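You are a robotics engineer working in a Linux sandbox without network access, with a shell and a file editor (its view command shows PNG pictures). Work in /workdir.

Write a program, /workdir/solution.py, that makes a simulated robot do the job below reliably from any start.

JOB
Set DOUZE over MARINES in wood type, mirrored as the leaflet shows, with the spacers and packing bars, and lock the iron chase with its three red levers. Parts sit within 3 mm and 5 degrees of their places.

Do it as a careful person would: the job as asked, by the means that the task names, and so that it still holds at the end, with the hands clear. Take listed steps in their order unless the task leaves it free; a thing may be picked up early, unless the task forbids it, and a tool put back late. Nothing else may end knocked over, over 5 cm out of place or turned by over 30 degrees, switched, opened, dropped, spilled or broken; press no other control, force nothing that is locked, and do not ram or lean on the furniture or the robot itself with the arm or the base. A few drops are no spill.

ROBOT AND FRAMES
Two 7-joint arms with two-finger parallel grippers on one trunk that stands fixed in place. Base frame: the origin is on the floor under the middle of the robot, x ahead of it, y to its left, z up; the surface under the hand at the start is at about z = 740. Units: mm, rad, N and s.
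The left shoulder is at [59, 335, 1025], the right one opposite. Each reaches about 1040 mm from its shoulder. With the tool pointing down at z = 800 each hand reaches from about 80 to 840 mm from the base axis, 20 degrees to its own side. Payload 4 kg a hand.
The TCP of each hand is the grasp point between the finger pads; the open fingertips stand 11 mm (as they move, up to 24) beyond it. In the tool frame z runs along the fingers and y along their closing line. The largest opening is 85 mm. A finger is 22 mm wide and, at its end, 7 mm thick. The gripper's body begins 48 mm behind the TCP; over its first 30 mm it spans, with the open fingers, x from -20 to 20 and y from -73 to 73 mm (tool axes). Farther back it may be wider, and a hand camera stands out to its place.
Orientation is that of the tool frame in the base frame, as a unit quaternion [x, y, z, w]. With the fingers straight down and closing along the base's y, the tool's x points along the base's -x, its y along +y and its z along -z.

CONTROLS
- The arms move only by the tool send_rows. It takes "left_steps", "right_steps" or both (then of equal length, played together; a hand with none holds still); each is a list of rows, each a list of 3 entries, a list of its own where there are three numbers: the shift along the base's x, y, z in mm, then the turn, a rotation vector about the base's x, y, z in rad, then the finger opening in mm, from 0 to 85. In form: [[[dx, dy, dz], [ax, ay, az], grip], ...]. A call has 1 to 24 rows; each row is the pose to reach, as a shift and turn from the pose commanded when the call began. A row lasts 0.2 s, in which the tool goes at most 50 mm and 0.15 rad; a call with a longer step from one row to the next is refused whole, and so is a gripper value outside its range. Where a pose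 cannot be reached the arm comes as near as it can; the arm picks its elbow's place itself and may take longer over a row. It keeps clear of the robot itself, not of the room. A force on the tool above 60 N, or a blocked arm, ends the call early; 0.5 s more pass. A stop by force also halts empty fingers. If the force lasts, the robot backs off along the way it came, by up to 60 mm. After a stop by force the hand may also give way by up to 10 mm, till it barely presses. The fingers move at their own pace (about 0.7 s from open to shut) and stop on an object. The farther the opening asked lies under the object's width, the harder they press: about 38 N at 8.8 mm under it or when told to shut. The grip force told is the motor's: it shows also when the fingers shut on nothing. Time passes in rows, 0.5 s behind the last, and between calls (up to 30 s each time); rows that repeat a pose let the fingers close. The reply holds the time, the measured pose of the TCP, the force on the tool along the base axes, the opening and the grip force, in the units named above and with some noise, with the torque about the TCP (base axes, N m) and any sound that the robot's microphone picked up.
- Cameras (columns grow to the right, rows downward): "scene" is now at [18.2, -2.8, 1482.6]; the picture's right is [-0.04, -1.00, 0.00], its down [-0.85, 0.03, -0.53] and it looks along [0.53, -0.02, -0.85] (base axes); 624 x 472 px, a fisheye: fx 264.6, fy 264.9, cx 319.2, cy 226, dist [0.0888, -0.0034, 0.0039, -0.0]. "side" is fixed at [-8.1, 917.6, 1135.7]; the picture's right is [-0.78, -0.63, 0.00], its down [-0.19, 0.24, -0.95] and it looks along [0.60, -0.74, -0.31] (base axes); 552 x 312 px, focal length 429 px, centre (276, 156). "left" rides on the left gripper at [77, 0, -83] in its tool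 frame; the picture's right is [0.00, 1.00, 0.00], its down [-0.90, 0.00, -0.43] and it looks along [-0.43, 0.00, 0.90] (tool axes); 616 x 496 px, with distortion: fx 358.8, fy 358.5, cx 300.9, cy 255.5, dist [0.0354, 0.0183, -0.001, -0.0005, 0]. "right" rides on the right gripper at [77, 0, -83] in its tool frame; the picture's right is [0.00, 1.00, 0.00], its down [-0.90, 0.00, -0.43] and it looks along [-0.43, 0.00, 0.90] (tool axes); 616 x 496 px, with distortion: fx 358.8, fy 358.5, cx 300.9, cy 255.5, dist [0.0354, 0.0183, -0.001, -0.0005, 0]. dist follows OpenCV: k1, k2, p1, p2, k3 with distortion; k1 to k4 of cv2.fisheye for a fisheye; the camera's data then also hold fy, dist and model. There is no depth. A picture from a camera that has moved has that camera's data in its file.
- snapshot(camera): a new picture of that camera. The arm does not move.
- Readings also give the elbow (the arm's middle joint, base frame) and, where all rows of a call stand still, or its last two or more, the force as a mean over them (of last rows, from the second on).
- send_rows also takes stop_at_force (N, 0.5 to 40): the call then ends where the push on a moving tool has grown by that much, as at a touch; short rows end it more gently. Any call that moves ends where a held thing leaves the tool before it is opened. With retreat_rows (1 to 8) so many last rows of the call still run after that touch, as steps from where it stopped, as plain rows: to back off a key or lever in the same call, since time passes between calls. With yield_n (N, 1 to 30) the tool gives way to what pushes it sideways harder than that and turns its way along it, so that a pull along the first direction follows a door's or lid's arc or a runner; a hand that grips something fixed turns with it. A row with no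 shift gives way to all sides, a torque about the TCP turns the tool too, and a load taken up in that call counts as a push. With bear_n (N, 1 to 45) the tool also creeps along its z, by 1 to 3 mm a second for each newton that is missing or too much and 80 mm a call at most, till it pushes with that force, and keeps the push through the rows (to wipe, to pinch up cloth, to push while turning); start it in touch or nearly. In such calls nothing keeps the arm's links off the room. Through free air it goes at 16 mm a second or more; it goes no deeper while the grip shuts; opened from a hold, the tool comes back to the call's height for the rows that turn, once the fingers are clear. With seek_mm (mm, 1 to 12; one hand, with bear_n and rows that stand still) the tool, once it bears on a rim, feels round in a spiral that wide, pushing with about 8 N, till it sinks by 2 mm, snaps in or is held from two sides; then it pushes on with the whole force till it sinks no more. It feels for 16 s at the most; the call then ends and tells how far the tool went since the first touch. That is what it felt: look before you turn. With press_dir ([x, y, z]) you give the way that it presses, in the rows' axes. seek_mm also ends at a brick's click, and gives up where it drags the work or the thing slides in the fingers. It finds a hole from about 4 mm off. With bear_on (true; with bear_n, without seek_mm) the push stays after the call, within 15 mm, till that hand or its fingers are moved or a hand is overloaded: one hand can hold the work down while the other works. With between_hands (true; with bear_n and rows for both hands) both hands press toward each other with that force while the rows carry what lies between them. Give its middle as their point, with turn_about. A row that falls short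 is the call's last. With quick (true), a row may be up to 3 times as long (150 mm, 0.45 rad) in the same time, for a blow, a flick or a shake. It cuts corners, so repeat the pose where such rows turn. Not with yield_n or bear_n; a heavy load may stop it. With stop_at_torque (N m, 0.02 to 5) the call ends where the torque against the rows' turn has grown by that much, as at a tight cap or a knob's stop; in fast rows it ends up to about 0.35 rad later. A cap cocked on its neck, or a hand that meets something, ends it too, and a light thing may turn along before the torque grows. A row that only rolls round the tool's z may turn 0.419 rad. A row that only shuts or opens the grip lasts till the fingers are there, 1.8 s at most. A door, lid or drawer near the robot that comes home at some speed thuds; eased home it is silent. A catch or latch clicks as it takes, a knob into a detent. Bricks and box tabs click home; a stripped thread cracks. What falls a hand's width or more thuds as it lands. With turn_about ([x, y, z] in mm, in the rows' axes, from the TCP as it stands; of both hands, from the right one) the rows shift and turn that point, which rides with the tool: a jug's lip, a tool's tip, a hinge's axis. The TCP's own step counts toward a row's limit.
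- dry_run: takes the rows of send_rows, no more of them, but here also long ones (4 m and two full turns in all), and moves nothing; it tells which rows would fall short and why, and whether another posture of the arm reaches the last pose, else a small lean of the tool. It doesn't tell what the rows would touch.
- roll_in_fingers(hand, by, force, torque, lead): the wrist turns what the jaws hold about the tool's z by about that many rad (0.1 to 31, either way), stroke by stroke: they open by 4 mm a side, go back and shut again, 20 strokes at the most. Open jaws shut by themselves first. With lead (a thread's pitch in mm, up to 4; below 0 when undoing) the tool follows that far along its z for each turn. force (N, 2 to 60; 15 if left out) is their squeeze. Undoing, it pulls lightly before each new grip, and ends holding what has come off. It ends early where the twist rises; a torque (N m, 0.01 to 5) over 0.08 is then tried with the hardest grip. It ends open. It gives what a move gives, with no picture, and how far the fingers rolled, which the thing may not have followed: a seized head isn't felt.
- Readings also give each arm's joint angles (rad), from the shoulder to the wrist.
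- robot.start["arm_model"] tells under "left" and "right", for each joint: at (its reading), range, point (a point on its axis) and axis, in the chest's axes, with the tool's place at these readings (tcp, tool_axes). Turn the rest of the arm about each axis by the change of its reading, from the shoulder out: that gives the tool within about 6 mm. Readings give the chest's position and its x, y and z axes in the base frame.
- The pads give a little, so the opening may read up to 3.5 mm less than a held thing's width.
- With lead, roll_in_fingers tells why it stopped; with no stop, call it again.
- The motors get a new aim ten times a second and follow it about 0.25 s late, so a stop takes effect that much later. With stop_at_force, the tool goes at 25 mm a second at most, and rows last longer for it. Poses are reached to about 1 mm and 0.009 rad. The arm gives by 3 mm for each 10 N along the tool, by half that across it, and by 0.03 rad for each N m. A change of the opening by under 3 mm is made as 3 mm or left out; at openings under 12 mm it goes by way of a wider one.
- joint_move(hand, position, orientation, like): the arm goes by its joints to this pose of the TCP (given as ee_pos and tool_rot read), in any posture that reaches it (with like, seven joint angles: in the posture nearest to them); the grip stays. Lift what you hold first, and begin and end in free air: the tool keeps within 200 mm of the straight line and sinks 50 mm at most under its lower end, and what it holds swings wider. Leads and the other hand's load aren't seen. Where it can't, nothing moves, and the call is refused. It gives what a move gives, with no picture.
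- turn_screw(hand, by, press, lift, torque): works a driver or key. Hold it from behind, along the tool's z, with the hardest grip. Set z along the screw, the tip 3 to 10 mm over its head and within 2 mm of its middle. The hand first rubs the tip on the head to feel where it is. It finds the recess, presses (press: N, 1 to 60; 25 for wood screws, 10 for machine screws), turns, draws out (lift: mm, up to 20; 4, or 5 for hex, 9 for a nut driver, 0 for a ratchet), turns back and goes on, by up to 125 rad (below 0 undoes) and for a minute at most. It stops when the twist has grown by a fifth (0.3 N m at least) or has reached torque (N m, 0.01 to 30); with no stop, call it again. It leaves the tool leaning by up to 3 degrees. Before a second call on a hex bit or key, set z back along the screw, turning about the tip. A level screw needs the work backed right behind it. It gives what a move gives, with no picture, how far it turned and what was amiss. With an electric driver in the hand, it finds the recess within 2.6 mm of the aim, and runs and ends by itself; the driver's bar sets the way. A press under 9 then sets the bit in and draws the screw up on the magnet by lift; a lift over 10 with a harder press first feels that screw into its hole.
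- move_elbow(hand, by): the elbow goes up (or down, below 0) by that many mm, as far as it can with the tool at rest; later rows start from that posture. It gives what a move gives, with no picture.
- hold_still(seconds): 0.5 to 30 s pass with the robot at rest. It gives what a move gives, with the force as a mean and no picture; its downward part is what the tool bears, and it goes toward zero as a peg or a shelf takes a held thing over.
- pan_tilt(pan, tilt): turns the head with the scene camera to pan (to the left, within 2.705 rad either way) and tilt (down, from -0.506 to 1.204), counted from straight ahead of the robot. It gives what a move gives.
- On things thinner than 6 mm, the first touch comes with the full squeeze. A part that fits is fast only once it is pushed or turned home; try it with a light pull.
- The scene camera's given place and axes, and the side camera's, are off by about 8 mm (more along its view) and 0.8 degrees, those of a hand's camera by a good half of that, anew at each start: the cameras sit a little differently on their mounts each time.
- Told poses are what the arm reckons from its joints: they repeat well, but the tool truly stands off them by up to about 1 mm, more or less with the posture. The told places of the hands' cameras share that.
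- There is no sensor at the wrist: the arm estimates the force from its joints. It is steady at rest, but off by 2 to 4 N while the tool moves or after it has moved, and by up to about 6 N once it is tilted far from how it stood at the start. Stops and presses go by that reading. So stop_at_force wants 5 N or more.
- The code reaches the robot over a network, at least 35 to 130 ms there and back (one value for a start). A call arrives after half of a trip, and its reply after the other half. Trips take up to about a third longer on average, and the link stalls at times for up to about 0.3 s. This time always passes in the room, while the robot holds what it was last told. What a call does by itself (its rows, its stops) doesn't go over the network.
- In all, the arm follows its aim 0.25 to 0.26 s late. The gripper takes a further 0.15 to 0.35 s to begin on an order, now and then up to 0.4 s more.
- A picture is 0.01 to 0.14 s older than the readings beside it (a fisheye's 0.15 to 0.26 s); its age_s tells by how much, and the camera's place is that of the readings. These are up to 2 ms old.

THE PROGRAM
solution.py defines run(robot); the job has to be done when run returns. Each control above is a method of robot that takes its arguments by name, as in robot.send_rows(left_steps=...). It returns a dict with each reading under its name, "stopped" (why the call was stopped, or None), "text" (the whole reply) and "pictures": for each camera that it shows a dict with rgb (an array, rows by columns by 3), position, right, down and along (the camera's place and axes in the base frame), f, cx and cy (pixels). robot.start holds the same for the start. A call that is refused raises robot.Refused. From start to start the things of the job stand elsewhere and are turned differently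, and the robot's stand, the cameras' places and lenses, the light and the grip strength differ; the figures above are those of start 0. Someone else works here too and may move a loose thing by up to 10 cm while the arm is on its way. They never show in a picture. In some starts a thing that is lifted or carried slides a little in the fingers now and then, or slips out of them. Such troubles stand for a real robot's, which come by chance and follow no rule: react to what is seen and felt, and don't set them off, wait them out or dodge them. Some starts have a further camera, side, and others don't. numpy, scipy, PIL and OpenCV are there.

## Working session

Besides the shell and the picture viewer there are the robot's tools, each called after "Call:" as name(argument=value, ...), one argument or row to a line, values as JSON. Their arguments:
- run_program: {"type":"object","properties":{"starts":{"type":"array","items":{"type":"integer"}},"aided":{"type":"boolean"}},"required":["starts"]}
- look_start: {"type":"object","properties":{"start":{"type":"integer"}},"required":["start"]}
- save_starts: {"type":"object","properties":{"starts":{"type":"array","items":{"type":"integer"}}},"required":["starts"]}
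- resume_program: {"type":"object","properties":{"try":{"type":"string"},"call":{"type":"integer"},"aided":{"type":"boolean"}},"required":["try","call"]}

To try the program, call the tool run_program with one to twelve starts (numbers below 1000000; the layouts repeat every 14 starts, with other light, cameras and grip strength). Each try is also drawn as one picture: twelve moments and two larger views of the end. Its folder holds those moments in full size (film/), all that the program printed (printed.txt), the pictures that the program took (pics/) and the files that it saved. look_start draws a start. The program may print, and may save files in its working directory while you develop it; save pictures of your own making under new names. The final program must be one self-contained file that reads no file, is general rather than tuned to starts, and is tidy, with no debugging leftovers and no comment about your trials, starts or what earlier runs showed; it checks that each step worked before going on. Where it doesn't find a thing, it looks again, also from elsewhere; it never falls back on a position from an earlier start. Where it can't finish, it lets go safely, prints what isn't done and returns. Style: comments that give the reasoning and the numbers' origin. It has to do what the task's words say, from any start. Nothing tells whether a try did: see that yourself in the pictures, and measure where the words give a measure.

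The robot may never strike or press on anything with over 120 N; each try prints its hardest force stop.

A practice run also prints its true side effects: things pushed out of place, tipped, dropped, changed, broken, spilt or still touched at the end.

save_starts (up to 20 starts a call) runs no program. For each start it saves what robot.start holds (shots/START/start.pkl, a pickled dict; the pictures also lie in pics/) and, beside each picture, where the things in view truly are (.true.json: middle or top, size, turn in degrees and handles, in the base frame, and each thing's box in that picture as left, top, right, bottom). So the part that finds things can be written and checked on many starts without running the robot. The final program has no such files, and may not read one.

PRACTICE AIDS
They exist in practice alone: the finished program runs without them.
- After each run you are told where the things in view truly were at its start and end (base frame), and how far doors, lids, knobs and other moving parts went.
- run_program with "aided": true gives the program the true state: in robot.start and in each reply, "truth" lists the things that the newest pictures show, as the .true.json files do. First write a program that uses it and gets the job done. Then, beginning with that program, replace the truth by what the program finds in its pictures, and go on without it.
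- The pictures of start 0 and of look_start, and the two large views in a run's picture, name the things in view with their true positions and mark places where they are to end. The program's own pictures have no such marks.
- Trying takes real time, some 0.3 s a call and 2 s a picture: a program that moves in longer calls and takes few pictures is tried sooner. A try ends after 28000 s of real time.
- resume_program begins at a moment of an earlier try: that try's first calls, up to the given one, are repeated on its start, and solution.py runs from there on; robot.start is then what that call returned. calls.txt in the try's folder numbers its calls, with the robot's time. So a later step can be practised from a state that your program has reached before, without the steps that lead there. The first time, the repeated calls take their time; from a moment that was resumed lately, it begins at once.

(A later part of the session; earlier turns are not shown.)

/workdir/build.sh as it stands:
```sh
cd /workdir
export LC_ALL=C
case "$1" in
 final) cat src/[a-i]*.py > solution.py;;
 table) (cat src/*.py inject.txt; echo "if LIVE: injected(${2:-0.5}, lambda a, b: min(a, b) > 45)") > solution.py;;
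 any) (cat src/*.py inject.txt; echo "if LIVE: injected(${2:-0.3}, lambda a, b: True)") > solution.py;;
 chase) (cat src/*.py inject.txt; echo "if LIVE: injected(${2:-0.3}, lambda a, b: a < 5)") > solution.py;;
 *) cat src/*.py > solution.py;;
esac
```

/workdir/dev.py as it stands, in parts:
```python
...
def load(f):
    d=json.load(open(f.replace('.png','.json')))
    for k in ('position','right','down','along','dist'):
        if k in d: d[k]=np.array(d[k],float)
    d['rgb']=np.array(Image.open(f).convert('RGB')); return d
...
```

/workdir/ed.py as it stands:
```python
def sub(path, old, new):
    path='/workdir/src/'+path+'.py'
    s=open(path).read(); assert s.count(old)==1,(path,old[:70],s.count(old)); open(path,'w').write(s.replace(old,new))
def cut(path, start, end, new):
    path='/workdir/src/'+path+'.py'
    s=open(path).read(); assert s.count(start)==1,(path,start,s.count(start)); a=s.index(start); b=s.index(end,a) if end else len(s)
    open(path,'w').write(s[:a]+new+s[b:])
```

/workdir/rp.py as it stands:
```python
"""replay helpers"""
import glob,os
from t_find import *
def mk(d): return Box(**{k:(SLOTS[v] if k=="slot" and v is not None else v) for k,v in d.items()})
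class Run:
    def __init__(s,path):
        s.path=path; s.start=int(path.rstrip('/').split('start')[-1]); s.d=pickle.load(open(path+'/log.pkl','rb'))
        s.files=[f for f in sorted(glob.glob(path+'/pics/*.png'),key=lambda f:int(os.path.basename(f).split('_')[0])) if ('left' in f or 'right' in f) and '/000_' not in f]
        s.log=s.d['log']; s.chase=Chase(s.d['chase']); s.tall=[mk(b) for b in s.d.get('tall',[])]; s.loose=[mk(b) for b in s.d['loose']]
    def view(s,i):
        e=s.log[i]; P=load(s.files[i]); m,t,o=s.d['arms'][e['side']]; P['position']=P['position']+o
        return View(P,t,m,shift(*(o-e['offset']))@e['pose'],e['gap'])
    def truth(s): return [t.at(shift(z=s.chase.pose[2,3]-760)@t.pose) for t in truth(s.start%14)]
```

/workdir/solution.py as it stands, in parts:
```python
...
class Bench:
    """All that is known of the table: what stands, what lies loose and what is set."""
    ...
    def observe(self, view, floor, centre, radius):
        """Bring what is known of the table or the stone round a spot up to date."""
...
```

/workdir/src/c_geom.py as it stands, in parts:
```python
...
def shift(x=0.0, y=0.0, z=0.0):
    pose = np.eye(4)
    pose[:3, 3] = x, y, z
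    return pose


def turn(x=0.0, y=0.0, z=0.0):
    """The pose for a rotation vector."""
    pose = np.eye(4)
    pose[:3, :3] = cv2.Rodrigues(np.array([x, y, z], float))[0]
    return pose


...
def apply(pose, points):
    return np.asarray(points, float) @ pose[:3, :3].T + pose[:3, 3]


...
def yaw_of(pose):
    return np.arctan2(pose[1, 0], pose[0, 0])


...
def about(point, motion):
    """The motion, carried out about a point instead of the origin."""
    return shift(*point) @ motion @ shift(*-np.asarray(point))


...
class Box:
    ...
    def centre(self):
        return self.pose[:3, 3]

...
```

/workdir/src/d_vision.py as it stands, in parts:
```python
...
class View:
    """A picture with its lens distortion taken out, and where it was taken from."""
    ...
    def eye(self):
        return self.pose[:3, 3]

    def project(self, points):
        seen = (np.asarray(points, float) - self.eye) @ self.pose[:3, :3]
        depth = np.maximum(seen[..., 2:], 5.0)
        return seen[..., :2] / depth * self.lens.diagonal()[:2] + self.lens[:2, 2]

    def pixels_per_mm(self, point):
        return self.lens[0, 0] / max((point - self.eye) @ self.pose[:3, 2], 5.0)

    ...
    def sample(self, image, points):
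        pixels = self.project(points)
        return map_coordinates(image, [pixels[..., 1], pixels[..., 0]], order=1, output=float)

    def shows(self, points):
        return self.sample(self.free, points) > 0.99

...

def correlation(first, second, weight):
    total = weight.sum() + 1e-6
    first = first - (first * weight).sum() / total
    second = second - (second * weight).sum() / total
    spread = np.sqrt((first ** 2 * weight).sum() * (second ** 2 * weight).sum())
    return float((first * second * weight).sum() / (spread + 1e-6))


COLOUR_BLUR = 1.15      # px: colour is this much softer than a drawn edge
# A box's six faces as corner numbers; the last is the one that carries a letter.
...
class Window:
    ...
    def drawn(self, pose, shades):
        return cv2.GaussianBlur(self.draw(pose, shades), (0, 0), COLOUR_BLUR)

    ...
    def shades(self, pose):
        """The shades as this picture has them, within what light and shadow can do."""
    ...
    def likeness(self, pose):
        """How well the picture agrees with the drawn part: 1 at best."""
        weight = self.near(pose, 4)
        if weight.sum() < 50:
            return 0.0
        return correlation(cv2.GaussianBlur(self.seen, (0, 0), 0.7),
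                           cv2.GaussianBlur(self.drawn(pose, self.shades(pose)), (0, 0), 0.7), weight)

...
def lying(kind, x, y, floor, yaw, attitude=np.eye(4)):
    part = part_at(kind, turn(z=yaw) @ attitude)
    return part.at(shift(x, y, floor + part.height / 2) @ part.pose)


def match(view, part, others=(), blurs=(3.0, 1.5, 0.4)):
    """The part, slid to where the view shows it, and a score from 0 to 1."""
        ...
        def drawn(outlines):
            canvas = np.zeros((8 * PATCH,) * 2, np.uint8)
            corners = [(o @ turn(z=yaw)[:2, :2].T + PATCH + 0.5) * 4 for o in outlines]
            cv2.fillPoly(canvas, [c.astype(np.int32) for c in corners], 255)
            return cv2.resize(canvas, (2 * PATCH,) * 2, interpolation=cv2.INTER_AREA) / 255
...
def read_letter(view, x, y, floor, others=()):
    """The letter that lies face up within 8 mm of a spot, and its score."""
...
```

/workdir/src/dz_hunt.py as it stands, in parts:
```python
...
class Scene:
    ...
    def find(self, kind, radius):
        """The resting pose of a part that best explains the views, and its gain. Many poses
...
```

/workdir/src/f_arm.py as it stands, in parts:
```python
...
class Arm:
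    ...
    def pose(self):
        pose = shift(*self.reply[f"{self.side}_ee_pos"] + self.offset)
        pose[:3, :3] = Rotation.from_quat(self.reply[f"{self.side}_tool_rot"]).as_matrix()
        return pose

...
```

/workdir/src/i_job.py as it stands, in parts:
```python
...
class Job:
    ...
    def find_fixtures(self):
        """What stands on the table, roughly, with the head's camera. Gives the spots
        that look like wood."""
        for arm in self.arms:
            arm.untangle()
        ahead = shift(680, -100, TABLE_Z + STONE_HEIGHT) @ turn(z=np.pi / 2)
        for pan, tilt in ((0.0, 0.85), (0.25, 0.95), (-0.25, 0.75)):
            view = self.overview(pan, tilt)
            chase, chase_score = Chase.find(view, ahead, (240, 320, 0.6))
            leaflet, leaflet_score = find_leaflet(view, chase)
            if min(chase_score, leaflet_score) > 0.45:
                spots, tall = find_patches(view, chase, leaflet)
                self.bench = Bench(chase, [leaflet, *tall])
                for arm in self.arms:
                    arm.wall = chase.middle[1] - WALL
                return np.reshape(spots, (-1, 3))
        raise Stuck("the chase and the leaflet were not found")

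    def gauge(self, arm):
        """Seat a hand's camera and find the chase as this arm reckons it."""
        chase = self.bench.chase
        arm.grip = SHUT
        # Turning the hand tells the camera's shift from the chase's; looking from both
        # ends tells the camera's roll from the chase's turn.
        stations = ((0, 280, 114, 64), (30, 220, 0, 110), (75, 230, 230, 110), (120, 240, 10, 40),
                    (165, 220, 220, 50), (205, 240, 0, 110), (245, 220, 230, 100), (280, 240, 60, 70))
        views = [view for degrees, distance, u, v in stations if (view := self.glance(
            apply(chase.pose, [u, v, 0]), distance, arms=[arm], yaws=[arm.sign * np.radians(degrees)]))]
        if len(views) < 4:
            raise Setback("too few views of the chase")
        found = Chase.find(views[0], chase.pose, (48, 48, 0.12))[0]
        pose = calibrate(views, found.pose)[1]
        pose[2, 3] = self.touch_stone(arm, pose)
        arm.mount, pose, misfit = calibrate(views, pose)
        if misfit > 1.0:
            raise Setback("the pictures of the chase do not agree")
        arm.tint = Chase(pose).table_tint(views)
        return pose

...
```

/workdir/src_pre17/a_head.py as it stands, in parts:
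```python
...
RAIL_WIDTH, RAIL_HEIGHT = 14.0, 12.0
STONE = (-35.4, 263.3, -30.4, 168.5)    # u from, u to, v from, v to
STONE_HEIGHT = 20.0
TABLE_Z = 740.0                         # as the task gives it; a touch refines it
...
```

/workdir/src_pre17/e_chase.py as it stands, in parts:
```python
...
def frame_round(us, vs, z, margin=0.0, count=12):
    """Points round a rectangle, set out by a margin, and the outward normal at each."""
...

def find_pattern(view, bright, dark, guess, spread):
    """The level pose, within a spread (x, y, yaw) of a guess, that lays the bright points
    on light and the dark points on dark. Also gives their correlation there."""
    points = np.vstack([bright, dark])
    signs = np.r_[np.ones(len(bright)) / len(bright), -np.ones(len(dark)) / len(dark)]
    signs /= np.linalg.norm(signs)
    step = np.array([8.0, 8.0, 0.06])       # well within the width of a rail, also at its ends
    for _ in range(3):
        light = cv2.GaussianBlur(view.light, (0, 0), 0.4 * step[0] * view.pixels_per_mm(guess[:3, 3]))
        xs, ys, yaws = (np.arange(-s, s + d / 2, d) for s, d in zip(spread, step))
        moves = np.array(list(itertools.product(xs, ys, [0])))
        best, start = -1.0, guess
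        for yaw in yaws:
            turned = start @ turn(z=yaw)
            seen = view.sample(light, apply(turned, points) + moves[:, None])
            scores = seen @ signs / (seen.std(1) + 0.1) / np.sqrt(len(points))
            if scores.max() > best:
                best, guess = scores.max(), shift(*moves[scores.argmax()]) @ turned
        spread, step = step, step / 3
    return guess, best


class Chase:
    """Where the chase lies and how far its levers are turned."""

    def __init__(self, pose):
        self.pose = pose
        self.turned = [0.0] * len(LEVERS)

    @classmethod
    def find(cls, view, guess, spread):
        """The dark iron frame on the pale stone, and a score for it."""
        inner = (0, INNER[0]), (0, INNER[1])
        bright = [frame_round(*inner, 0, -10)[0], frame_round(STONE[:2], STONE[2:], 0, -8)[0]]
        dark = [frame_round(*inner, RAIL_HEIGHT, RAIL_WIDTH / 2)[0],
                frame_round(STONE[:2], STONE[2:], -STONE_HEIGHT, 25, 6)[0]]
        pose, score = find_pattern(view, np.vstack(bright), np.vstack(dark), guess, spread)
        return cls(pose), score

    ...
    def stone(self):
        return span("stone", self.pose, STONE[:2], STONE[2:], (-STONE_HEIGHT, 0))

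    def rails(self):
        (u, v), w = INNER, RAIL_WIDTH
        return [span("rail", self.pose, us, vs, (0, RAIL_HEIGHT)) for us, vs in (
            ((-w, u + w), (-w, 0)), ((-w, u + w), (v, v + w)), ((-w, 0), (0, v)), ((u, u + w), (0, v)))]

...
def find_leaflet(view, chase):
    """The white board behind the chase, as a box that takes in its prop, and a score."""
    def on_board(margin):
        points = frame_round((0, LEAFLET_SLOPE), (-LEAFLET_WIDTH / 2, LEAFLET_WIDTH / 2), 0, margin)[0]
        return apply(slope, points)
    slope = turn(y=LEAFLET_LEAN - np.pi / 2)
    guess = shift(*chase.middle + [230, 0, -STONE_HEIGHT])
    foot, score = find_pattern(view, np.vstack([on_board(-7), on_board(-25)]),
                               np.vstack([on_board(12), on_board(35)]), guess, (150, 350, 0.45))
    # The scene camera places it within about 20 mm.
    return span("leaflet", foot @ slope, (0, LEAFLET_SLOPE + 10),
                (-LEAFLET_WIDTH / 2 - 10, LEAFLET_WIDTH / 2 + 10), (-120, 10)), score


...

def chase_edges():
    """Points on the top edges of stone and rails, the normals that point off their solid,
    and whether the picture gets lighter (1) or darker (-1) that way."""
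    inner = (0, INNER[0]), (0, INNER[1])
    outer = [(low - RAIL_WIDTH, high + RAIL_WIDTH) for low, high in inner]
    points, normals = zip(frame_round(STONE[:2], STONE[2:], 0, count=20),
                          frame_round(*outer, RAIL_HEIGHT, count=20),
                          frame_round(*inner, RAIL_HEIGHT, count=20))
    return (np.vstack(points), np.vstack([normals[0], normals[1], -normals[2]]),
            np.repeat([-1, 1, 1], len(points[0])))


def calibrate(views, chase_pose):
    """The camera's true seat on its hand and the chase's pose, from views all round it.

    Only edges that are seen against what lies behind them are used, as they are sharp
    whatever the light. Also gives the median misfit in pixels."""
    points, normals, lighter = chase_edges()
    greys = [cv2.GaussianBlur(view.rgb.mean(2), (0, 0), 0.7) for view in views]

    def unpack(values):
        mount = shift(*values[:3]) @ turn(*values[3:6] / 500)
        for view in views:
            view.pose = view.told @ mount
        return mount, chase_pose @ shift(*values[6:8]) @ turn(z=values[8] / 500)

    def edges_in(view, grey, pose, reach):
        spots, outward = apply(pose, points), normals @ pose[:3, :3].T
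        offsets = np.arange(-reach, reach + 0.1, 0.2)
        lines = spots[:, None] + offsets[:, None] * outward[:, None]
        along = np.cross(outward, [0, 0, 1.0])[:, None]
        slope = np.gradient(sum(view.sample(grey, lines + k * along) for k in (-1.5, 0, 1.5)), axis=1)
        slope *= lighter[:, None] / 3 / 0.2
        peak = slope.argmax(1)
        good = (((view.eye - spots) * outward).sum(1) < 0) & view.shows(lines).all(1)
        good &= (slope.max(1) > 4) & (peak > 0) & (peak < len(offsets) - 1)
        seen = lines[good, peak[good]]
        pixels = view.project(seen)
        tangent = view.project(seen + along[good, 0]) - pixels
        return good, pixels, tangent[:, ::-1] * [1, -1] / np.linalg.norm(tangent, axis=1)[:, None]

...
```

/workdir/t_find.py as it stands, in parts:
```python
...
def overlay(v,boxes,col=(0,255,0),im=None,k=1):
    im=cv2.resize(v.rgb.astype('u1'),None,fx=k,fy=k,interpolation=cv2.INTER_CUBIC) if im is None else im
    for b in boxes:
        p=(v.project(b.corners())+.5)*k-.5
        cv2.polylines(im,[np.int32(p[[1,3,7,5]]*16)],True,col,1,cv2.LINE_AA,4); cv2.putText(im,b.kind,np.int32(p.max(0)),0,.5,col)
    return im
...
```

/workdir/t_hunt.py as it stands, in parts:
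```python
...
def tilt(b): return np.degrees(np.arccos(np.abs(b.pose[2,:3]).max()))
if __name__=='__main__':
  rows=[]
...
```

```bash
cd /workdir; export OMP_NUM_THREADS=1; cat > t_tmp.py <<'E'
from rp import *
ims=[]
for p,idx,xy in (('018_start25',(29,30,31,32,33),(442,18)),('018_start31',(50,51,52,53,54),(407,-59))):
    r=Run('runs/'+p); row=[]
    for i in idx:
        v=r.view(i); P=[mk(b) for b in r.log[i]['parts']]
        print(p,i,[(b.kind,b.centre.round(),round(np.degrees(yaw_of(b.pose))),round(b.seen_from)) for b in P if np.hypot(*(b.centre[:2]-xy))<30])
        if i>idx[0]:
            c=v.project([*xy,755])*2; row.append(cv2.getRectSubPix(overlay(v,[],k=2),(300,300),tuple(map(float,c))))
            print('    ',[(k,round(match(v,lying(k,*xy,r.chase.pose[2,3]-20,y))[1],3)) for k in 'DO' for y in np.radians((-58,122) if '25' in p else (-118,62))], read_letter(v,*xy,r.chase.pose[2,3]-20))
    ims.append(np.hstack(row))
Image.fromarray(np.vstack(ims)).save('v/a.png')
E
python t_tmp.py | cut -c1-220 | grep -v "^       \["
```

```text
018_start25 29 [('D', array([442.,  18., 751.]), -58, 276)]
018_start25 30 [('D', array([442.,  18., 751.]), -58, 276)]
     [('D', 0.982), ('D', 0.864), ('O', 0.93), ('O', 0.936)] (Box(kind='D', pose=array([[  0.53,   0.85,   0.  , 442.94],
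018_start25 31 [('O', array([443.,  18., 751.]), 122, 220)]
     [('D', 0.985), ('D', 0.848), ('O', 0.931), ('O', 0.938)] (Box(kind='D', pose=array([[  0.54,   0.84,   0.  , 443.18],
018_start25 32 [('O', array([443.,  18., 751.]), 122, 220)]
     [('D', 0.984), ('D', 0.839), ('O', 0.927), ('O', 0.933)] (Box(kind='D', pose=array([[  0.53,   0.85,   0.  , 443.13],
018_start25 33 [('O', array([443.,  18., 751.]), 122, 220)]
     [('D', 0.987), ('D', 0.831), ('O', 0.921), ('O', 0.928)] (Box(kind='D', pose=array([[  0.53,   0.85,   0.  , 442.83],
018_start31 50 [('D', array([407., -59., 751.]), -118, 300)]
018_start31 51 [('D', array([407., -59., 751.]), -118, 300)]
     [('D', 0.976), ('D', 0.822), ('O', 0.914), ('O', 0.921)] (Box(kind='D', pose=array([[ -0.49,   0.87,   0.  , 405.67],
018_start31 52 [('O', array([406., -59., 751.]), 61, 211)]
     [('D', 0.979), ('D', 0.809), ('O', 0.909), ('O', 0.915)] (Box(kind='D', pose=array([[ -0.48,   0.88,   0.  , 405.55],
018_start31 53 [('O', array([406., -59., 751.]), 61, 211)]
     [('D', 0.98), ('D', 0.803), ('O', 0.907), ('O', 0.917)] (Box(kind='D', pose=array([[ -0.48,   0.88,   0.  , 405.8 ],
018_start31 54 [('O', array([406., -59., 751.]), 61, 211)]
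     [('D', 0.981), ('D', 0.796), ('O', 0.906), ('O', 0.91)] (Box(kind='D', pose=array([[ -0.48,   0.88,   0.  , 405.73],
```

View /workdir/v/a.png

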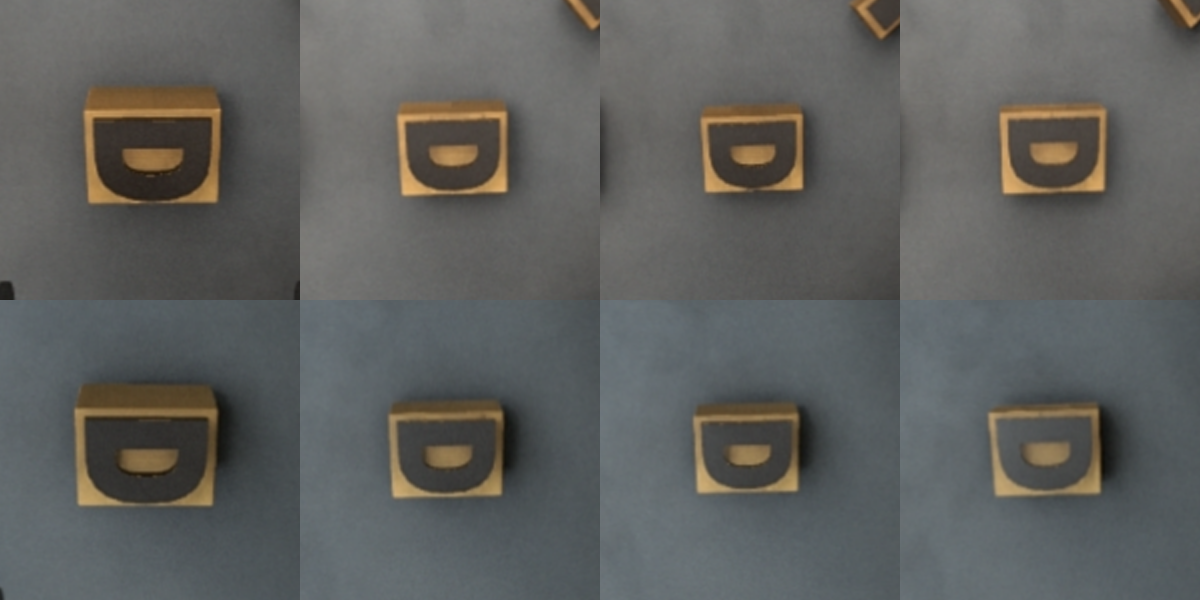

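```bash
cd /workdir; export OMP_NUM_THREADS=1; cat > t_tmp.py <<'E'
from rp import *
import solution as S
_rl=S.read_letter; _m=S.match
def rl(view,x,y,floor,others=()):
    o=_rl(view,x,y,floor,others); print('  read',round(x),round(y),o[0] and o[0].kind,round(o[1],3)); return o
def m(view,part,*a,**k):
    o=_m(view,part,*a,**k); print('      match',part.kind,part.centre.round(),round(np.degrees(yaw_of(part.pose))),'->',o[0].centre.round(),round(o[1],3)); return o
S.read_letter=rl; S.match=m
for p,i,xy in (('018_start25',30,(442,18)),('018_start31',51,(407,-59))):
    r=Run('runs/'+p); v=r.view(i); B=Bench(r.chase,r.tall,[mk(b) for b in r.log[i]['parts']]); B.upset=r.log[i]['upset']
    D=[b for b in B.loose if b.kind=='D'][0]
    B.observe(v,B.table_z,D.centre,110); print([(b.kind) for b in B.loose if np.hypot(*(b.centre[:2]-xy))<30])
E
python t_tmp.py | cut -c1-220
```

```text
      match E [378. -18. 751.] 20 -> [379. -19. 751.] 0.983
  read 376 -20 E 0.983
      match I [459.  92. 751.] 160 -> [460.  93. 751.] 0.982
      match I [459.  92. 751.] -20 -> [460.  93. 751.] 0.982
      match P [463.  90. 751.] 160 -> [465.  92. 751.] 0.78
      match R [463.  92. 751.] 160 -> [465.  92. 751.] 0.792
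  read 461 90 I 0.982
      match O [441.  19. 751.] -60 -> [443.  18. 751.] 0.931
      match O [441.  19. 751.] 120 -> [443.  18. 751.] 0.938
      match C [441.  19. 751.] -60 -> [443.  18. 751.] 0.887
      match I [439.  23. 751.] -60 -> [440.  23. 751.] 0.816
      match I [439.  23. 751.] 120 -> [440.  23. 751.] 0.816
  read 441 19 O 0.938
      match P [452.  47. 751.] 180 -> [453.  47. 751.] 0.594
      match E [458.  41. 751.] -140 -> [460.  41. 751.] 0.505
      match P [458.  39. 751.] 130 -> [459.  38. 751.] 0.549
      match A [462.  39. 751.] -130 -> [463.  38. 751.] 0.488
      match M [462.  47. 751.] -50 -> [464.  47. 751.] 0.419
  read 454 39 P 0.594
      match P [362.   8. 751.] -100 -> [363.   9. 751.] 0.646
      match E [364.  10. 751.] -50 -> [364.  10. 751.] 0.415
      match P [358.  -6. 751.] -50 -> [358.  -6. 751.] 0.565
      match A [362.  10. 751.] 110 -> [363.  10. 751.] 0.447
      match R [358.   8. 751.] -50 -> [358.   7. 751.] 0.422
  read 366 2 P 0.646
      match P [461.  68. 751.] 50 -> [464.  70. 751.] 0.541
      match P [467.  78. 751.] 100 -> [467.  79. 751.] 0.57
      match M [477.  64. 751.] -150 -> [480.  66. 751.] 0.515
  read 469 70 P 0.57
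      match P [413.  18. 751.] -40 -> [414.  19. 751.] 0.639
      match P [417.   8. 751.] 10 -> [419.   9. 751.] 0.593
      match E [417.   8. 751.] 30 -> [416.   9. 751.] 0.49
      match R [415.   8. 751.] 30 -> [416.   6. 751.] 0.505
      match M [409.   8. 751.] -60 -> [409.   6. 751.] 0.422
  read 417 16 P 0.639
      match P [462.  37. 751.] 170 -> [462.  37. 751.] 0.568
      match P [470.  21. 751.] 120 -> [470.  21. 751.] 0.588
      match P [472.  37. 751.] -140 -> [476.  29. 751.] 0.214
      match E [466.  29. 751.] -150 -> [468.  30. 751.] 0.509
      match R [468.  31. 751.] -150 -> [471.  31. 751.] 0.419
  read 464 29 P 0.588
      match P [390. -41. 751.] 70 -> [392. -41. 751.] 0.66
      match P [380. -45. 751.] 20 -> [381. -44. 751.] 0.679
      match E [384. -43. 751.] 100 -> [387. -45. 751.] 0.535
      match Z [382. -43. 751.] 90 -> [383. -43. 751.] 0.579
      match Z [382. -43. 751.] -90 -> [384. -43. 751.] 0.555
  read 388 -43 P 0.679
      match P [371.  13. 751.] -120 -> [372.  14. 751.] 0.623
      match P [387.  13. 751.] 170 -> [388.  13. 751.] 0.57
      match E [371.  13. 751.] -70 -> [373.  14. 751.] 0.413
      match Z [377.  13. 751.] -90 -> [378.  13. 751.] 0.446
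      match Z [375.  13. 751.] 100 -> [376.  13. 751.] 0.443
  read 379 5 P 0.623
      match P [450.  68. 751.] 20 -> [452.  69. 751.] 0.618
      match P [464.  72. 751.] 70 -> [466.  75. 751.] 0.57
      match E [452.  68. 751.] 80 -> [454.  68. 751.] 0.467
      match M [456.  60. 751.] 180 -> [460.  60. 751.] 0.416
      match N [456.  60. 751.] 0 -> [461.  60. 751.] 0.349
  read 456 68 P 0.618
      match P [356.   0. 751.] -80 -> [357.   1. 751.] 0.652
      match P [364. -16. 751.] 0 -> [366. -16. 751.] 0.689
      match E [356. -16. 751.] 20 -> [356. -16. 751.] 0.535
      match U [364.  -6. 751.] 130 -> [365.  -6. 751.] 0.582
  read 356 -8 P 0.689
      match P [433.  44. 751.] -110 -> [434.  45. 751.] 0.608
      match P [445.  48. 751.] -160 -> [446.  49. 751.] 0.597
      match E [437.  46. 751.] -70 -> [438.  46. 751.] 0.414
      match Z [441.  46. 751.] -80 -> [441.  46. 751.] 0.447
      match R [435.  48. 751.] -70 -> [435.  49. 751.] 0.373
  read 441 42 P 0.608
['O']
      match O [407. -58. 751.] -120 -> [406. -59. 751.] 0.914
      match O [407. -58. 751.] 60 -> [406. -59. 751.] 0.922
      match C [407. -58. 751.] -120 -> [406. -59. 751.] 0.86
      match I [409. -52. 751.] 60 -> [409. -53. 751.] 0.797
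      match I [409. -52. 751.] -120 -> [409. -53. 751.] 0.797
  read 405 -58 O 0.922
      match I [416.  17. 751.] 120 -> [417.  18. 751.] 0.963
      match I [416.  17. 751.] -60 -> [417.  18. 751.] 0.963
  read 416 17 I 0.963
      match P [436. -56. 751.] 110 -> [436. -56. 751.] 0.596
      match E [434. -62. 751.] 160 -> [434. -65. 751.] 0.508
      match P [438. -52. 751.] 160 -> [438. -52. 751.] 0.471
      match P [430. -64. 751.] 60 -> [430. -63. 751.] 0.569
      match U [424. -52. 751.] -120 -> [423. -52. 751.] 0.584
  read 430 -60 P 0.596
      match P [391. -33. 751.] -100 -> [392. -33. 751.] 0.619
      match P [401. -29. 751.] -150 -> [401. -28. 751.] 0.591
      match P [385. -41. 751.] -50 -> [386. -41. 751.] 0.601
      match E [385. -41. 751.] -30 -> [383. -41. 751.] 0.416
      match R [385. -39. 751.] -30 -> [384. -39. 751.] 0.483
  read 393 -37 P 0.619
      match P [424. -79. 751.] 70 -> [424. -78. 751.] 0.602
      match P [434. -65. 751.] 120 -> [434. -65. 751.] 0.559
      match E [424. -77. 751.] 140 -> [426. -77. 751.] 0.567
      match R [430. -73. 751.] 150 -> [431. -75. 751.] 0.488
      match A [434. -81. 751.] 140 -> [438. -77. 751.] 0.54
  read 426 -73 P 0.602
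      match P [387. -39. 751.] -80 -> [388. -38. 751.] 0.628
      match E [385. -41. 751.] -30 -> [383. -41. 751.] 0.416
      match R [383. -41. 751.] -30 -> [382. -41. 751.] 0.444
      match I [387. -45. 751.] 150 -> [382. -51. 751.] 0.509
      match I [387. -45. 751.] -30 -> [382. -51. 751.] 0.509
  read 383 -47 P 0.628
      match P [446.  31. 751.] 20 -> [445.  33. 751.] 0.0
      match P [442.  25. 751.] 130 -> [442.  27. 751.] 0.0
      match I [446.  31. 751.] 60 -> [445.  31. 751.] 0.0
      match I [446.  31. 751.] -120 -> [445.  31. 751.] 0.0
      match A [446.  27. 751.] -130 -> [445.  27. 751.] 0.0
  read 438 29 None 0.0
      match P [427. -39. 751.] 180 -> [427. -39. 751.] 0.59
      match P [435. -49. 751.] 130 -> [435. -48. 751.] 0.582
      match E [427. -39. 751.] -130 -> [428. -40. 751.] 0.399
      match R [429. -39. 751.] -130 -> [429. -38. 751.] 0.372
      match Z [429. -43. 751.] -140 -> [430. -44. 751.] 0.443
  read 427 -47 P 0.59
      match P [414. -32. 751.] -160 -> [415. -32. 751.] 0.598
      match P [398. -30. 751.] -110 -> [397. -30. 751.] 0.571
      match E [410. -30. 751.] -110 -> [411. -30. 751.] 0.387
      match A [414. -30. 751.] 50 -> [415. -31. 751.] 0.434
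      match A [414. -30. 751.] -100 -> [416. -31. 751.] 0.422
  read 406 -34 P 0.598
      match P [402.  -3. 751.] 0 -> [403.  -2. 751.] 0.517
      match P [394.   7. 751.] -50 -> [394.   8. 751.] 0.535
      match P [390.  -3. 751.] -140 -> [396.  -6. 751.] 0.224
      match E [396.   3. 751.] 40 -> [396.   3. 751.] 0.434
  read 394 5 P 0.535
      match P [423. -80. 751.] 70 -> [423. -79. 751.] 0.607
      match P [407. -84. 751.] 0 -> [407. -84. 751.] 0.598
      match E [423. -78. 751.] 130 -> [425. -78. 751.] 0.585
      match E [407. -82. 751.] 70 -> [409. -84. 751.] 0.494
      match N [419. -88. 751.] 20 -> [420. -88. 751.] 0.513
  read 415 -82 P 0.607
      match P [380. -52. 751.] -70 -> [380. -52. 751.] 0.584
      match P [382. -68. 751.] -20 -> [382. -69. 751.] 0.601
      match E [380. -52. 751.] -20 -> [378. -51. 751.] 0.443
      match M [374. -60. 751.] 90 -> [372. -59. 751.] 0.491
  read 380 -60 P 0.601
['O']
```

```bash
cd /workdir; export OMP_NUM_THREADS=1; cat > t_cal.py <<'E'
from rp import *
def raw(r,i):
    e=r.log[i]; return View(load(r.files[i]),None,np.eye(4),e['pose'],e['gap'])
def cal_views(r,side): return [raw(r,i) for i,e in enumerate(r.log[:18]) if e['side']==side and e['tint'] is None]
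if __name__=='__main__':
  r=Run('runs/018_start30'); true=shift(704,-144,759.4)@turn(z=np.pi/2); ims=[]
  for side in ('left','right'):
    V=cal_views(r,side)
    for g in ([0,0],[10,0],[-10,5],[20,-10]):
        for v in V: v.pose=v.told
        f,s=Chase.find(V[0],shift(*g,0.6)@true,(48,48,0.12)); m,p,mis=calibrate(V,f.pose); print(side,len(V),f.pose[:3,3].round(1),round(s,2),p[:3,3].round(1),m[:3,3].round(1),round(mis,2))
    for v in V: v.pose=v.told
    print([ (Chase.find(v,true,(48,48,0.12))[0].pose[:2,3].round(),round(Chase.find(v,true,(48,48,0.12))[1],2)) for v in V])
    ims.append(overlay(V[0],Chase(true).rails()+[Chase(true).stone()]))
  Image.fromarray(np.hstack(ims)).save('v/a.png')
E
python t_cal.py
```

```text
left 8 [ 713.8 -152.   760. ] 0.57 [ 710.9 -149.5  760. ] [-9.1 -3.   5. ] 0.5
left 8 [ 714. -152.  760.] 0.56 [ 710.9 -149.6  760. ] [-9.1 -3.1  5. ] 0.5
left 8 [ 713.6 -152.3  760. ] 0.56 [ 710.9 -149.5  760. ] [-9.1 -2.6  5.1] 0.53
left 8 [ 714.2 -152.2  760. ] 0.56 [ 710.9 -149.5  760. ] [-9.1 -2.8  5. ] 0.52
[(array([ 714., -152.]), np.float64(0.57)), (array([ 698., -152.]), np.float64(0.29)), (array([ 716., -148.]), np.float64(0.11)), (array([ 710., -180.]), np.float64(0.28)), (array([ 699., -112.]), np.float64(0.28)), (array([ 712., -197.]), np.float64(0.2)), (array([ 708., -148.]), np.float64(0.46)), (array([ 708., -152.]), np.float64(0.14))]
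right 8 [ 734.2 -139.6  760. ] 0.33 [ 730.1 -143.5  760. ] [2.6 4.9 1.5] inf
right 8 [ 732.7 -148.4  760. ] 0.33 [ 728.8 -143.4  760. ] [2.4 4.5 1.5] inf
right 8 [ 734.  -139.9  760. ] 0.33 [ 730.3 -143.5  760. ] [2.6 4.8 1.6] inf
right 8 [ 734.7 -139.8  760. ] 0.33 [ 730.5 -143.4  760. ] [2.5 4.8 1.6] inf
[(array([ 734., -140.]), np.float64(0.33)), (array([ 707., -203.]), np.float64(0.18)), (array([ 699., -107.]), np.float64(0.35)), (array([ 716., -202.]), np.float64(0.17)), (array([ 714., -132.]), np.float64(0.23)), (array([ 704., -145.]), np.float64(0.24)), (array([ 705., -156.]), np.float64(0.09)), (array([ 701., -148.]), np.float64(0.41))]
```

View /workdir/v/a.png

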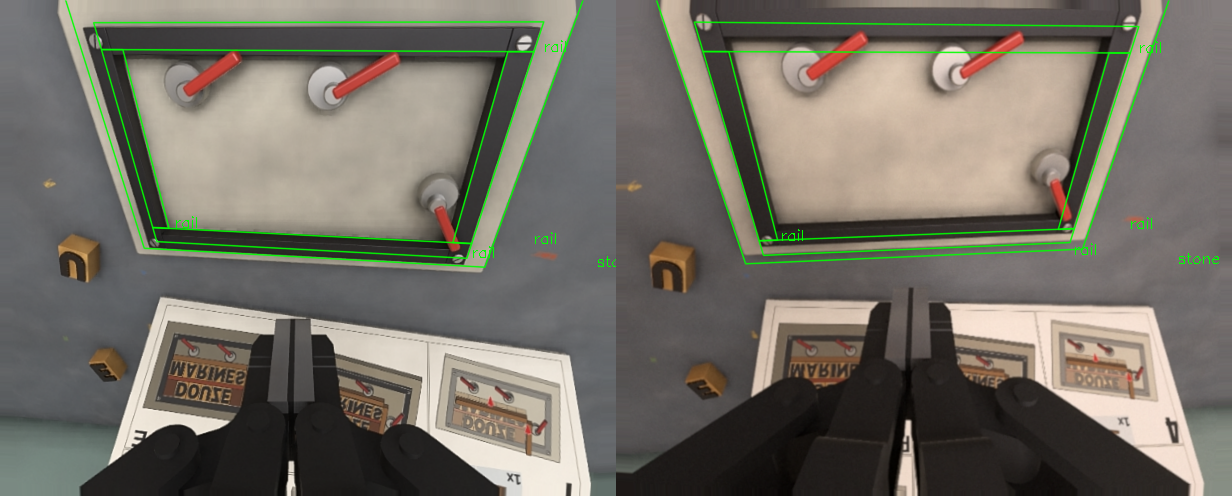

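```bash
cd /workdir; export OMP_NUM_THREADS=1; python - <<'E'
from ed import *
cut('e_chase','def find_pattern(','class Chase:','''def find_pattern(views, bright, dark, guess, spread):
    """The level pose, within a spread (x, y, yaw) of a guess, that lays the bright points
    on light and the dark points on dark in all views. Also gives their correlation there."""
    points = np.vstack([bright, dark])
    signs = np.r_[np.ones(len(bright)), -np.ones(len(dark))]
    step = np.array([8.0, 8.0, 0.06])       # well within the width of a rail, also at its ends
    for _ in range(3):
        lights = [cv2.GaussianBlur(view.light, (0, 0), 0.4 * step[0] * view.pixels_per_mm(guess[:3, 3]))
                  for view in views]
        xs, ys, yaws = (np.arange(-s, s + d / 2, d) for s, d in zip(spread, step))
        moves = np.array(list(itertools.product(xs, ys, [0])))
        best, start = -1.0, guess
        for yaw in yaws:
            turned = start @ turn(z=yaw)
            spots = apply(turned, points) + moves[:, None]
            scores = np.mean([correlation(view.sample(light, spots), signs, view.shows(spots), 0.1)
                              for view, light in zip(views, lights)], axis=0)
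            if scores.max() > best:
                best, guess = scores.max(), shift(*moves[scores.argmax()]) @ turned
        spread, step = step, step / 3
    return guess, best


''')
cut('d_vision','def correlation(','COLOUR_BLUR =','''def correlation(first, second, weight, noise=1e-6):
    """Weighted, along the last axis. Variation in the first below the noise counts little."""
    def mean(values):
        return (values * weight).sum(-1, keepdims=True) / (weight.sum(-1, keepdims=True) + 1e-6)
    first, second = first - mean(first), second - mean(second)
    spread = (np.sqrt(mean(first ** 2)) + noise) * (np.sqrt(mean(second ** 2)) + 1e-6)
    return (mean(first * second) / spread)[..., 0]


''')
sub('d_vision','''        return correlation(cv2.GaussianBlur(self.seen, (0, 0), 0.7),
                           cv2.GaussianBlur(self.drawn(pose, self.shades(pose)), (0, 0), 0.7), weight)''',
'''        seen, drawn = (cv2.GaussianBlur(image, (0, 0), 0.7).ravel()
                       for image in (self.seen, self.drawn(pose, self.shades(pose))))
        return float(correlation(seen, drawn, weight.ravel()))''')
sub('e_chase','def find(cls, view, guess, spread):','def find(cls, views, guess, spread):')
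sub('e_chase','find_pattern(view, np.vstack(bright)','find_pattern(views, np.vstack(bright)')
sub('e_chase','''find_pattern(view, np.vstack([on_board(-7), on_board(-25)]),''','''find_pattern([view], np.vstack([on_board(-7), on_board(-25)]),''')
sub('i_job','Chase.find(view, ahead','Chase.find([view], ahead')
sub('i_job','Chase.find(views[0], chase.pose','Chase.find(views, chase.pose')
cut('e_chase','''    Only edges that are seen''','''    points, normals, lighter = chase_edges()''','''    Only edges that are seen against what lies behind them are used, as they are sharp
    whatever the light. Also gives the share of them that then lie within a pixel and
    a half, on the side of the chase where that is least."""
''')
cut('e_chase','''        good = (((view.eye - spots)''','''        seen = lines[good''','''        shown = (((view.eye - spots) * outward).sum(1) < 0) & view.shows(lines).all(1)
        good = shown & (slope.max(1) > 4) & (peak > 0) & (peak < len(offsets) - 1)
''')
cut('e_chase','''        return good, pixels, tangent''',None,'''        across = tangent[:, ::-1] * [1, -1] / np.linalg.norm(tangent, axis=1)[:, None]
        return shown, good, pixels, across

    def misfit(values, edges):
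        spots = apply(unpack(values)[1], points)
        return np.concatenate([((view.project(spots[good]) - pixels) * across).sum(1)
                               for view, (_, good, pixels, across) in zip(views, edges)] + [values / 10])

    values = np.zeros(9)
    for reach in (14, 11, 7, 4, 2.5, 2.5):      # like edges lie 30 mm apart
        pose = unpack(values)[1]
        edges = [edges_in(view, grey, pose, reach) for view, grey in zip(views, greys)]
        fit = least_squares(misfit, values, args=(edges,), loss="cauchy", f_scale=reach / 4)
        values = fit.x
    sides = np.arange(len(points)) // EDGE_POINTS % 4
    shown, good = (np.concatenate([sides[edge[k]] for edge in edges]) for k in (0, 1))
    close = good[np.abs(fit.fun[:len(good)]) < 1.5]
    return (*unpack(values), min(np.bincount(close, minlength=4) / (np.bincount(shown, minlength=4) + 5)))
''')
sub('e_chase','''    points, normals = zip(frame_round(STONE[:2], STONE[2:], 0, count=20),
                          frame_round(*outer, RAIL_HEIGHT, count=20),
                          frame_round(*inner, RAIL_HEIGHT, count=20))''','''    points, normals = zip(frame_round(STONE[:2], STONE[2:], 0, count=EDGE_POINTS),
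                          frame_round(*outer, RAIL_HEIGHT, count=EDGE_POINTS),
                          frame_round(*inner, RAIL_HEIGHT, count=EDGE_POINTS))''')
sub('e_chase','def chase_edges():','EDGE_POINTS = 20\n\n\ndef chase_edges():')
E
sh build.sh; cat > t_cal.py <<'E'
from rp import *
def raw(r,i):
    e=r.log[i]; return View(load(r.files[i]),None,np.eye(4),e['pose'],e['gap'])
def cal_views(r,side): return [raw(r,i) for i,e in enumerate(r.log[:18]) if e['side']==side and e['tint'] is None]
if __name__=='__main__':
  rng=np.random.default_rng(int(sys.argv[1])); extra=float(sys.argv[2])
  for p in sorted(sum((glob.glob('runs/'+a+'*') for a in sys.argv[3:]),[])):
    r=Run(p); c=r.chase.pose[:2,3]; true=shift(*(np.round((c-[4,6])/50)*50+[4,6]),759.4)@turn(z=np.pi/2); out=[]
    for side in ('left','right'):
        V=cal_views(r,side); err=shift(*rng.normal(size=3)*extra*3)@turn(*rng.normal(size=3)*extra*0.005)
        for v in V: v.pose=v.told=v.told@err
        g=shift(*rng.uniform(-25,25,2),0.6)@true@about([114,64,0],turn(z=rng.uniform(-.05,.05)))
        t0=time.time(); f,s=Chase.find(V,g,(48,48,0.12)); pose=calibrate(V,f.pose)[1]; pose[2,3]=759.4; m,pose,share=calibrate(V,pose)
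        e=(Chase(pose).middle-Chase(true).middle)[:2]
        out.append(f"{(f.middle-Chase(true).middle)[:2].round()} {s:.2f} -> {e.round(1)} |m|{np.linalg.norm(m[:2,3]):.0f} {share:.2f} {time.time()-t0:.0f}s"+(' BAD' if np.abs(e).max()>2 else ''))
    print(p[5:],'   '.join(out),flush=True)
E
(python t_cal.py 0 0 018 016 > /tmp/a.txt 2>&1 &); python t_cal.py 1 0 014 017; sleep 5; cat /tmp/a.txt
```

```text
014_start1 [ 1. -1.] 0.60 -> [ 0.2 -0.6] |m|6 0.89 1s   [4. 0.] 0.64 -> [1.2 0.2] |m|1 0.75 1s
014_start10 [ 2. -1.] 0.67 -> [0.4 1.2] |m|3 0.89 1s   [ 2. -2.] 0.68 -> [ 0.7 -0.5] |m|2 0.86 1s
014_start12 [1. 1.] 0.59 -> [ 0.3 -0.4] |m|3 0.87 1s   [ 4. -4.] 0.61 -> [-0.5 -0.2] |m|1 0.86 1s
014_start13 [2. 1.] 0.60 -> [0.5 1.3] |m|5 0.76 1s   [ 5. -0.] 0.39 -> [-0.1 -0.2] |m|6 0.78 1s
014_start14 [ 4. -3.] 0.62 -> [0.7 0. ] |m|3 0.81 1s   [ 1. -1.] 0.61 -> [0.5 0.4] |m|3 0.87 1s
014_start16 [3. 0.] 0.62 -> [1.1 0.5] |m|4 0.90 1s   [ 5. -4.] 0.59 -> [ 0.1 -0.8] |m|2 0.85 1s
014_start17 [ 1. -2.] 0.51 -> [-0.  -0.1] |m|4 0.94 1s   [ 4. -3.] 0.65 -> [ 0.5 -0. ] |m|3 0.87 1s
014_start18 [ 2. -2.] 0.64 -> [-0.4  0.1] |m|5 0.83 1s   [ 3. -4.] 0.67 -> [0.4 0.5] |m|2 0.92 1s
014_start19 [ 5. -4.] 0.62 -> [0.1 1.1] |m|2 0.81 1s   [3. 0.] 0.56 -> [ 1.2 -0.3] |m|5 0.84 1s
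014_start7 [ 2. -1.] 0.63 -> [1.4 0.8] |m|3 0.87 1s   [-0. -1.] 0.64 -> [-0.4  0.4] |m|4 0.87 1s
014_start8 [-0.  2.] 0.49 -> [-0.1  1.1] |m|5 0.79 1s   [ 2. -1.] 0.48 -> [ 0.4 -0.1] |m|5 0.86 1s
014_start9 [3. 0.] 0.61 -> [1.  1.1] |m|5 0.89 1s   [ 2. -1.] 0.66 -> [0.5 0.3] |m|1 0.78 1s
017_start20 [ 3. -2.] 0.57 -> [-0.5  0.5] |m|4 0.81 1s   [ 1. -0.] 0.58 -> [-0.4  1.1] |m|2 0.85 1s
017_start21 [ 2. -2.] 0.58 -> [-0.7 -0.2] |m|5 0.90 1s   [ 2. -1.] 0.63 -> [-0.5  1. ] |m|2 0.89 1s
017_start22 [ 1. -1.] 0.65 -> [-0.6  0.2] |m|4 0.73 1s   [2. 3.] 0.66 -> [0.3 1.6] |m|0 0.80 1s
017_start23 [ 4. -3.] 0.65 -> [-0.3  0.2] |m|3 0.86 1s   [ 2. -1.] 0.60 -> [0.2 0.5] |m|4 0.77 1s
016_start0 [ 2. -1.] 0.58 -> [-0.1  0.3] |m|4 0.84 1s   [ 2. -1.] 0.57 -> [ 0.3 -0.6] |m|5 0.83 1s
016_start2 [ 3. -1.] 0.66 -> [0.7 0.6] |m|3 0.88 1s   [ 4. -3.] 0.63 -> [ 0.3 -0.3] |m|2 0.89 1s
016_start3 [2. 3.] 0.60 -> [-0.9  0.5] |m|2 0.90 1s   [0. 1.] 0.56 -> [-0.4  0.3] |m|3 0.93 1s
016_start4 [-0.  0.] 0.39 -> [0.2 0.4] |m|6 0.84 1s   [ 3. -2.] 0.62 -> [0.  1.4] |m|5 0.84 1s
016_start5 [ 0. -2.] 0.57 -> [0.1 0.9] |m|3 0.91 1s   [1. 2.] 0.64 -> [-0.1  0.1] |m|2 0.87 1s
016_start6 [3. 4.] 0.60 -> [-0.5  0.7] |m|1 0.84 1s   [ 4. -4.] 0.59 -> [ 0.8 -0.2] |m|4 0.86 1s
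018_start24 [ 1. -1.] 0.66 -> [-1.  -0.2] |m|2 0.82 1s   [-0. -1.] 0.65 -> [-1.2  0.6] |m|1 0.82 1s
018_start25 [ 2. -1.] 0.61 -> [0.3 0.2] |m|1 0.79 1s   [ 1. -2.] 0.59 -> [ 0.  -0.1] |m|1 0.84 1s
018_start26 [0. 2.] 0.58 -> [0.1 0.9] |m|2 0.89 1s   [ 1. -1.] 0.61 -> [ 0.  -0.7] |m|4 0.86 1s
018_start27 [ 4. -2.] 0.64 -> [0.9 1.4] |m|2 0.81 1s   [ 1. -3.] 0.65 -> [-0.5 -0.6] |m|2 0.80 1s
018_start28 [3. 1.] 0.63 -> [-0.7 -1. ] |m|2 0.80 1s   [ 0. -3.] 0.61 -> [-0.9 -0.8] |m|2 0.81 1s
018_start29 [1. 1.] 0.61 -> [-0.6  0.3] |m|2 0.81 1s   [ 3. -0.] 0.50 -> [-0.4  0.3] |m|6 0.72 1s
018_start30 [ 3. -3.] 0.56 -> [-0.3 -0.8] |m|6 0.83 1s   [-1.  1.] 0.58 -> [-2.   0.3] |m|5 0.85 1s BAD
018_start31 [ 2. -3.] 0.65 -> [-0.8  0.3] |m|4 0.87 1s   [ 6. -4.] 0.66 -> [-0.2  0.9] |m|1 0.85 1s
018_start32 [ 2. -1.] 0.60 -> [ 0.2 -1.4] |m|5 0.80 1s   [2. 0.] 0.49 -> [-0.3  0.1] |m|5 0.80 1s
018_start33 [ 3. -1.] 0.67 -> [-0.6  0.4] |m|1 0.88 1s   [2. 1.] 0.67 -> [-0.4  0.5] |m|7 0.87 1s
```

```bash
cd /workdir; export OMP_NUM_THREADS=1; (python t_cal.py 2 1 018 016 014 017 > /tmp/a.txt 2>&1 &); python t_cal.py 3 2 018 016 014 017 > /tmp/b.txt; sleep 5; for f in a b; do echo $f; grep -c . /tmp/$f.txt; grep BAD /tmp/$f.txt; grep -v BAD /tmp/$f.txt | grep -o " 0\.[0-9][0-9] [0-9]s" | sort | head -3 | tr '\n' ' '; done
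cat > t_head.py <<'E'
from rp import *
ahead = shift(680, -100, TABLE_Z + STONE_HEIGHT) @ turn(z=np.pi / 2)
for p in sorted(glob.glob('runs/01[4678]*')):
    r=Run(p); f=[f for f in sorted(glob.glob(p+'/pics/*scene.png')) if '/000_' not in f][0]; v=View(load(f)); t0=time.time()
    c,s=Chase.find([v],ahead,(240,320,0.6)); l,s2=find_leaflet(v,c)
    print(p[5:],(c.middle-r.chase.middle)[:2].round(),round(np.degrees(yaw_of(c.pose))-90,1),round(s,2),(l.centre-r.tall[0].centre+r.chase.middle-c.middle)[:2].round(),round(s2,2),f'{time.time()-t0:.0f}s')
E
python t_head.py
```

```text
a
32
014_start13 [2. 3.] 0.50 -> [0.5 1.3] |m|6 0.76 1s   [-40. -55.] 0.15 -> [-29.1 -56.9] |m|10 0.02 1s BAD
016_start0 [ 1. -1.] 0.62 -> [-0.1  0.3] |m|2 0.84 1s   [-52. -48.] 0.16 -> [-38.9 -61.1] |m|23 0.02 1s BAD
016_start4 [-40.  46.] 0.20 -> [-39.   41.1] |m|4 0.09 1s BAD   [-0.  1.] 0.43 -> [0.  1.4] |m|9 0.83 1s
018_start30 [ 5. -5.] 0.60 -> [-0.3 -0.8] |m|5 0.83 1s   [-1. -1.] 0.58 -> [-2.   0.3] |m|6 0.85 1s BAD
 0.72 1s  0.73 1s  0.76 1s b
32
014_start1 [-20. -20.] 0.22 -> [-23.3 -20.6] |m|19 0.11 1s BAD   [-15. -17.] 0.27 -> [1.2 0.2] |m|20 0.76 1s
014_start13 [2. 2.] 0.52 -> [0.5 1.3] |m|6 0.76 1s   [-47.  51.] 0.19 -> [-35.8  40.1] |m|12 0.02 1s BAD
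014_start16 [-40. -54.] 0.19 -> [-32.1 -36.7] |m|22 0.01 1s BAD   [ 1. -1.] 0.54 -> [ 0.1 -0.8] |m|3 0.85 1s
014_start8 [-16.  15.] 0.28 -> [-9.2 16.5] |m|7 0.11 1s BAD   [  5. -12.] 0.22 -> [ 0.4 -0.1] |m|16 0.86 1s
016_start0 [11. -0.] 0.27 -> [-0.1  0.3] |m|5 0.84 1s   [-12. -22.] 0.15 -> [-12.2 -16. ] |m|16 0.12 1s BAD
016_start2 [ 3. 44.] 0.21 -> [ 0.7 35.6] |m|7 0.00 1s BAD   [ 4. -1.] 0.63 -> [ 0.3 -0.3] |m|4 0.89 1s
018_start30 [-1. -0.] 0.49 -> [-0.3 -0.8] |m|7 0.83 1s   [ 2. -0.] 0.36 -> [-2.   0.3] |m|7 0.85 1s BAD
018_start33 [1. 2.] 0.49 -> [-0.6  0.4] |m|12 0.88 1s   [-29. -26.] 0.21 -> [-36.4 -20.8] |m|4 0.27 1s BAD
 0.72 1s  0.72 1s  0.77 1s 014_start1 [ 9. 11.] -0.8 0.65 [0. 0.] 0.7 4s
014_start10 [-4.  1.] -0.8 0.68 [0. 0.] 0.67 4s
014_start12 [3. 5.] -0.0 0.67 [0. 0.] 0.67 4s
014_start13 [17.  0.] 0.4 0.63 [0. 0.] 0.68 4s
014_start14 [-18.   5.] 0.4 0.67 [0. 0.] 0.62 4s
014_start16 [-6.  5.] -0.4 0.65 [0. 0.] 0.7 4s
014_start17 [ 14. -12.] 1.9 0.67 [0. 0.] 0.65 4s
014_start18 [ 24. -10.] 0.4 0.67 [0. 0.] 0.66 4s
014_start19 [ 2. -0.] -0.4 0.69 [0. 0.] 0.69 4s
014_start7 [7. 0.] 1.1 0.68 [0. 0.] 0.64 4s
014_start8 [ 8. -2.] -0.0 0.66 [0. 0.] 0.69 4s
014_start9 [ 4. -9.] 0.8 0.68 [0. 0.] 0.67 4s
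016_start0 [ 16. -10.] 0.4 0.71 [0. 0.] 0.7 4s
016_start2 [6. 3.] 0.8 0.67 [0. 0.] 0.66 4s
016_start3 [10.  5.] -1.1 0.68 [0. 0.] 0.7 4s
016_start4 [-12.  16.] -0.0 0.67 [0. 0.] 0.7 4s
016_start5 [22.  2.] -0.0 0.68 [0. 0.] 0.67 4s
016_start6 [-2.  0.] -0.8 0.68 [0. 0.] 0.7 4s
017_start20 [-3.  4.] 0.8 0.68 [0. 0.] 0.68 4s
017_start21 [21.  9.] 0.4 0.64 [0. 0.] 0.63 4s
017_start22 [22. 15.] 0.4 0.62 [0. 0.] 0.68 3s
017_start23 [ 5. -3.] -0.0 0.65 [0. 0.] 0.66 4s
018_start24 [15. -5.] -0.0 0.68 [0. 0.] 0.68 3s
018_start25 [-5. -6.] 0.8 0.67 [0. 0.] 0.69 3s
018_start26 [ 7. -7.] -0.0 0.69 [0. 0.] 0.7 3s
018_start27 [16. -1.] 0.8 0.64 [0. 0.] 0.63 3s
018_start28 [-1.  7.] -0.4 0.69 [0. 0.] 0.67 3s
018_start29 [-18.  13.] -0.0 0.66 [0. 0.] 0.68 4s
018_start30 [26. -5.] 0.4 0.64 [0. 0.] 0.67 3s
018_start31 [ 8. -2.] 0.4 0.68 [0. 0.] 0.66 3s
018_start32 [-12.  19.] 0.4 0.67 [0. 0.] 0.66 4s
018_start33 [15. -1.] 1.1 0.7 [0. 0.] 0.65 4s
```

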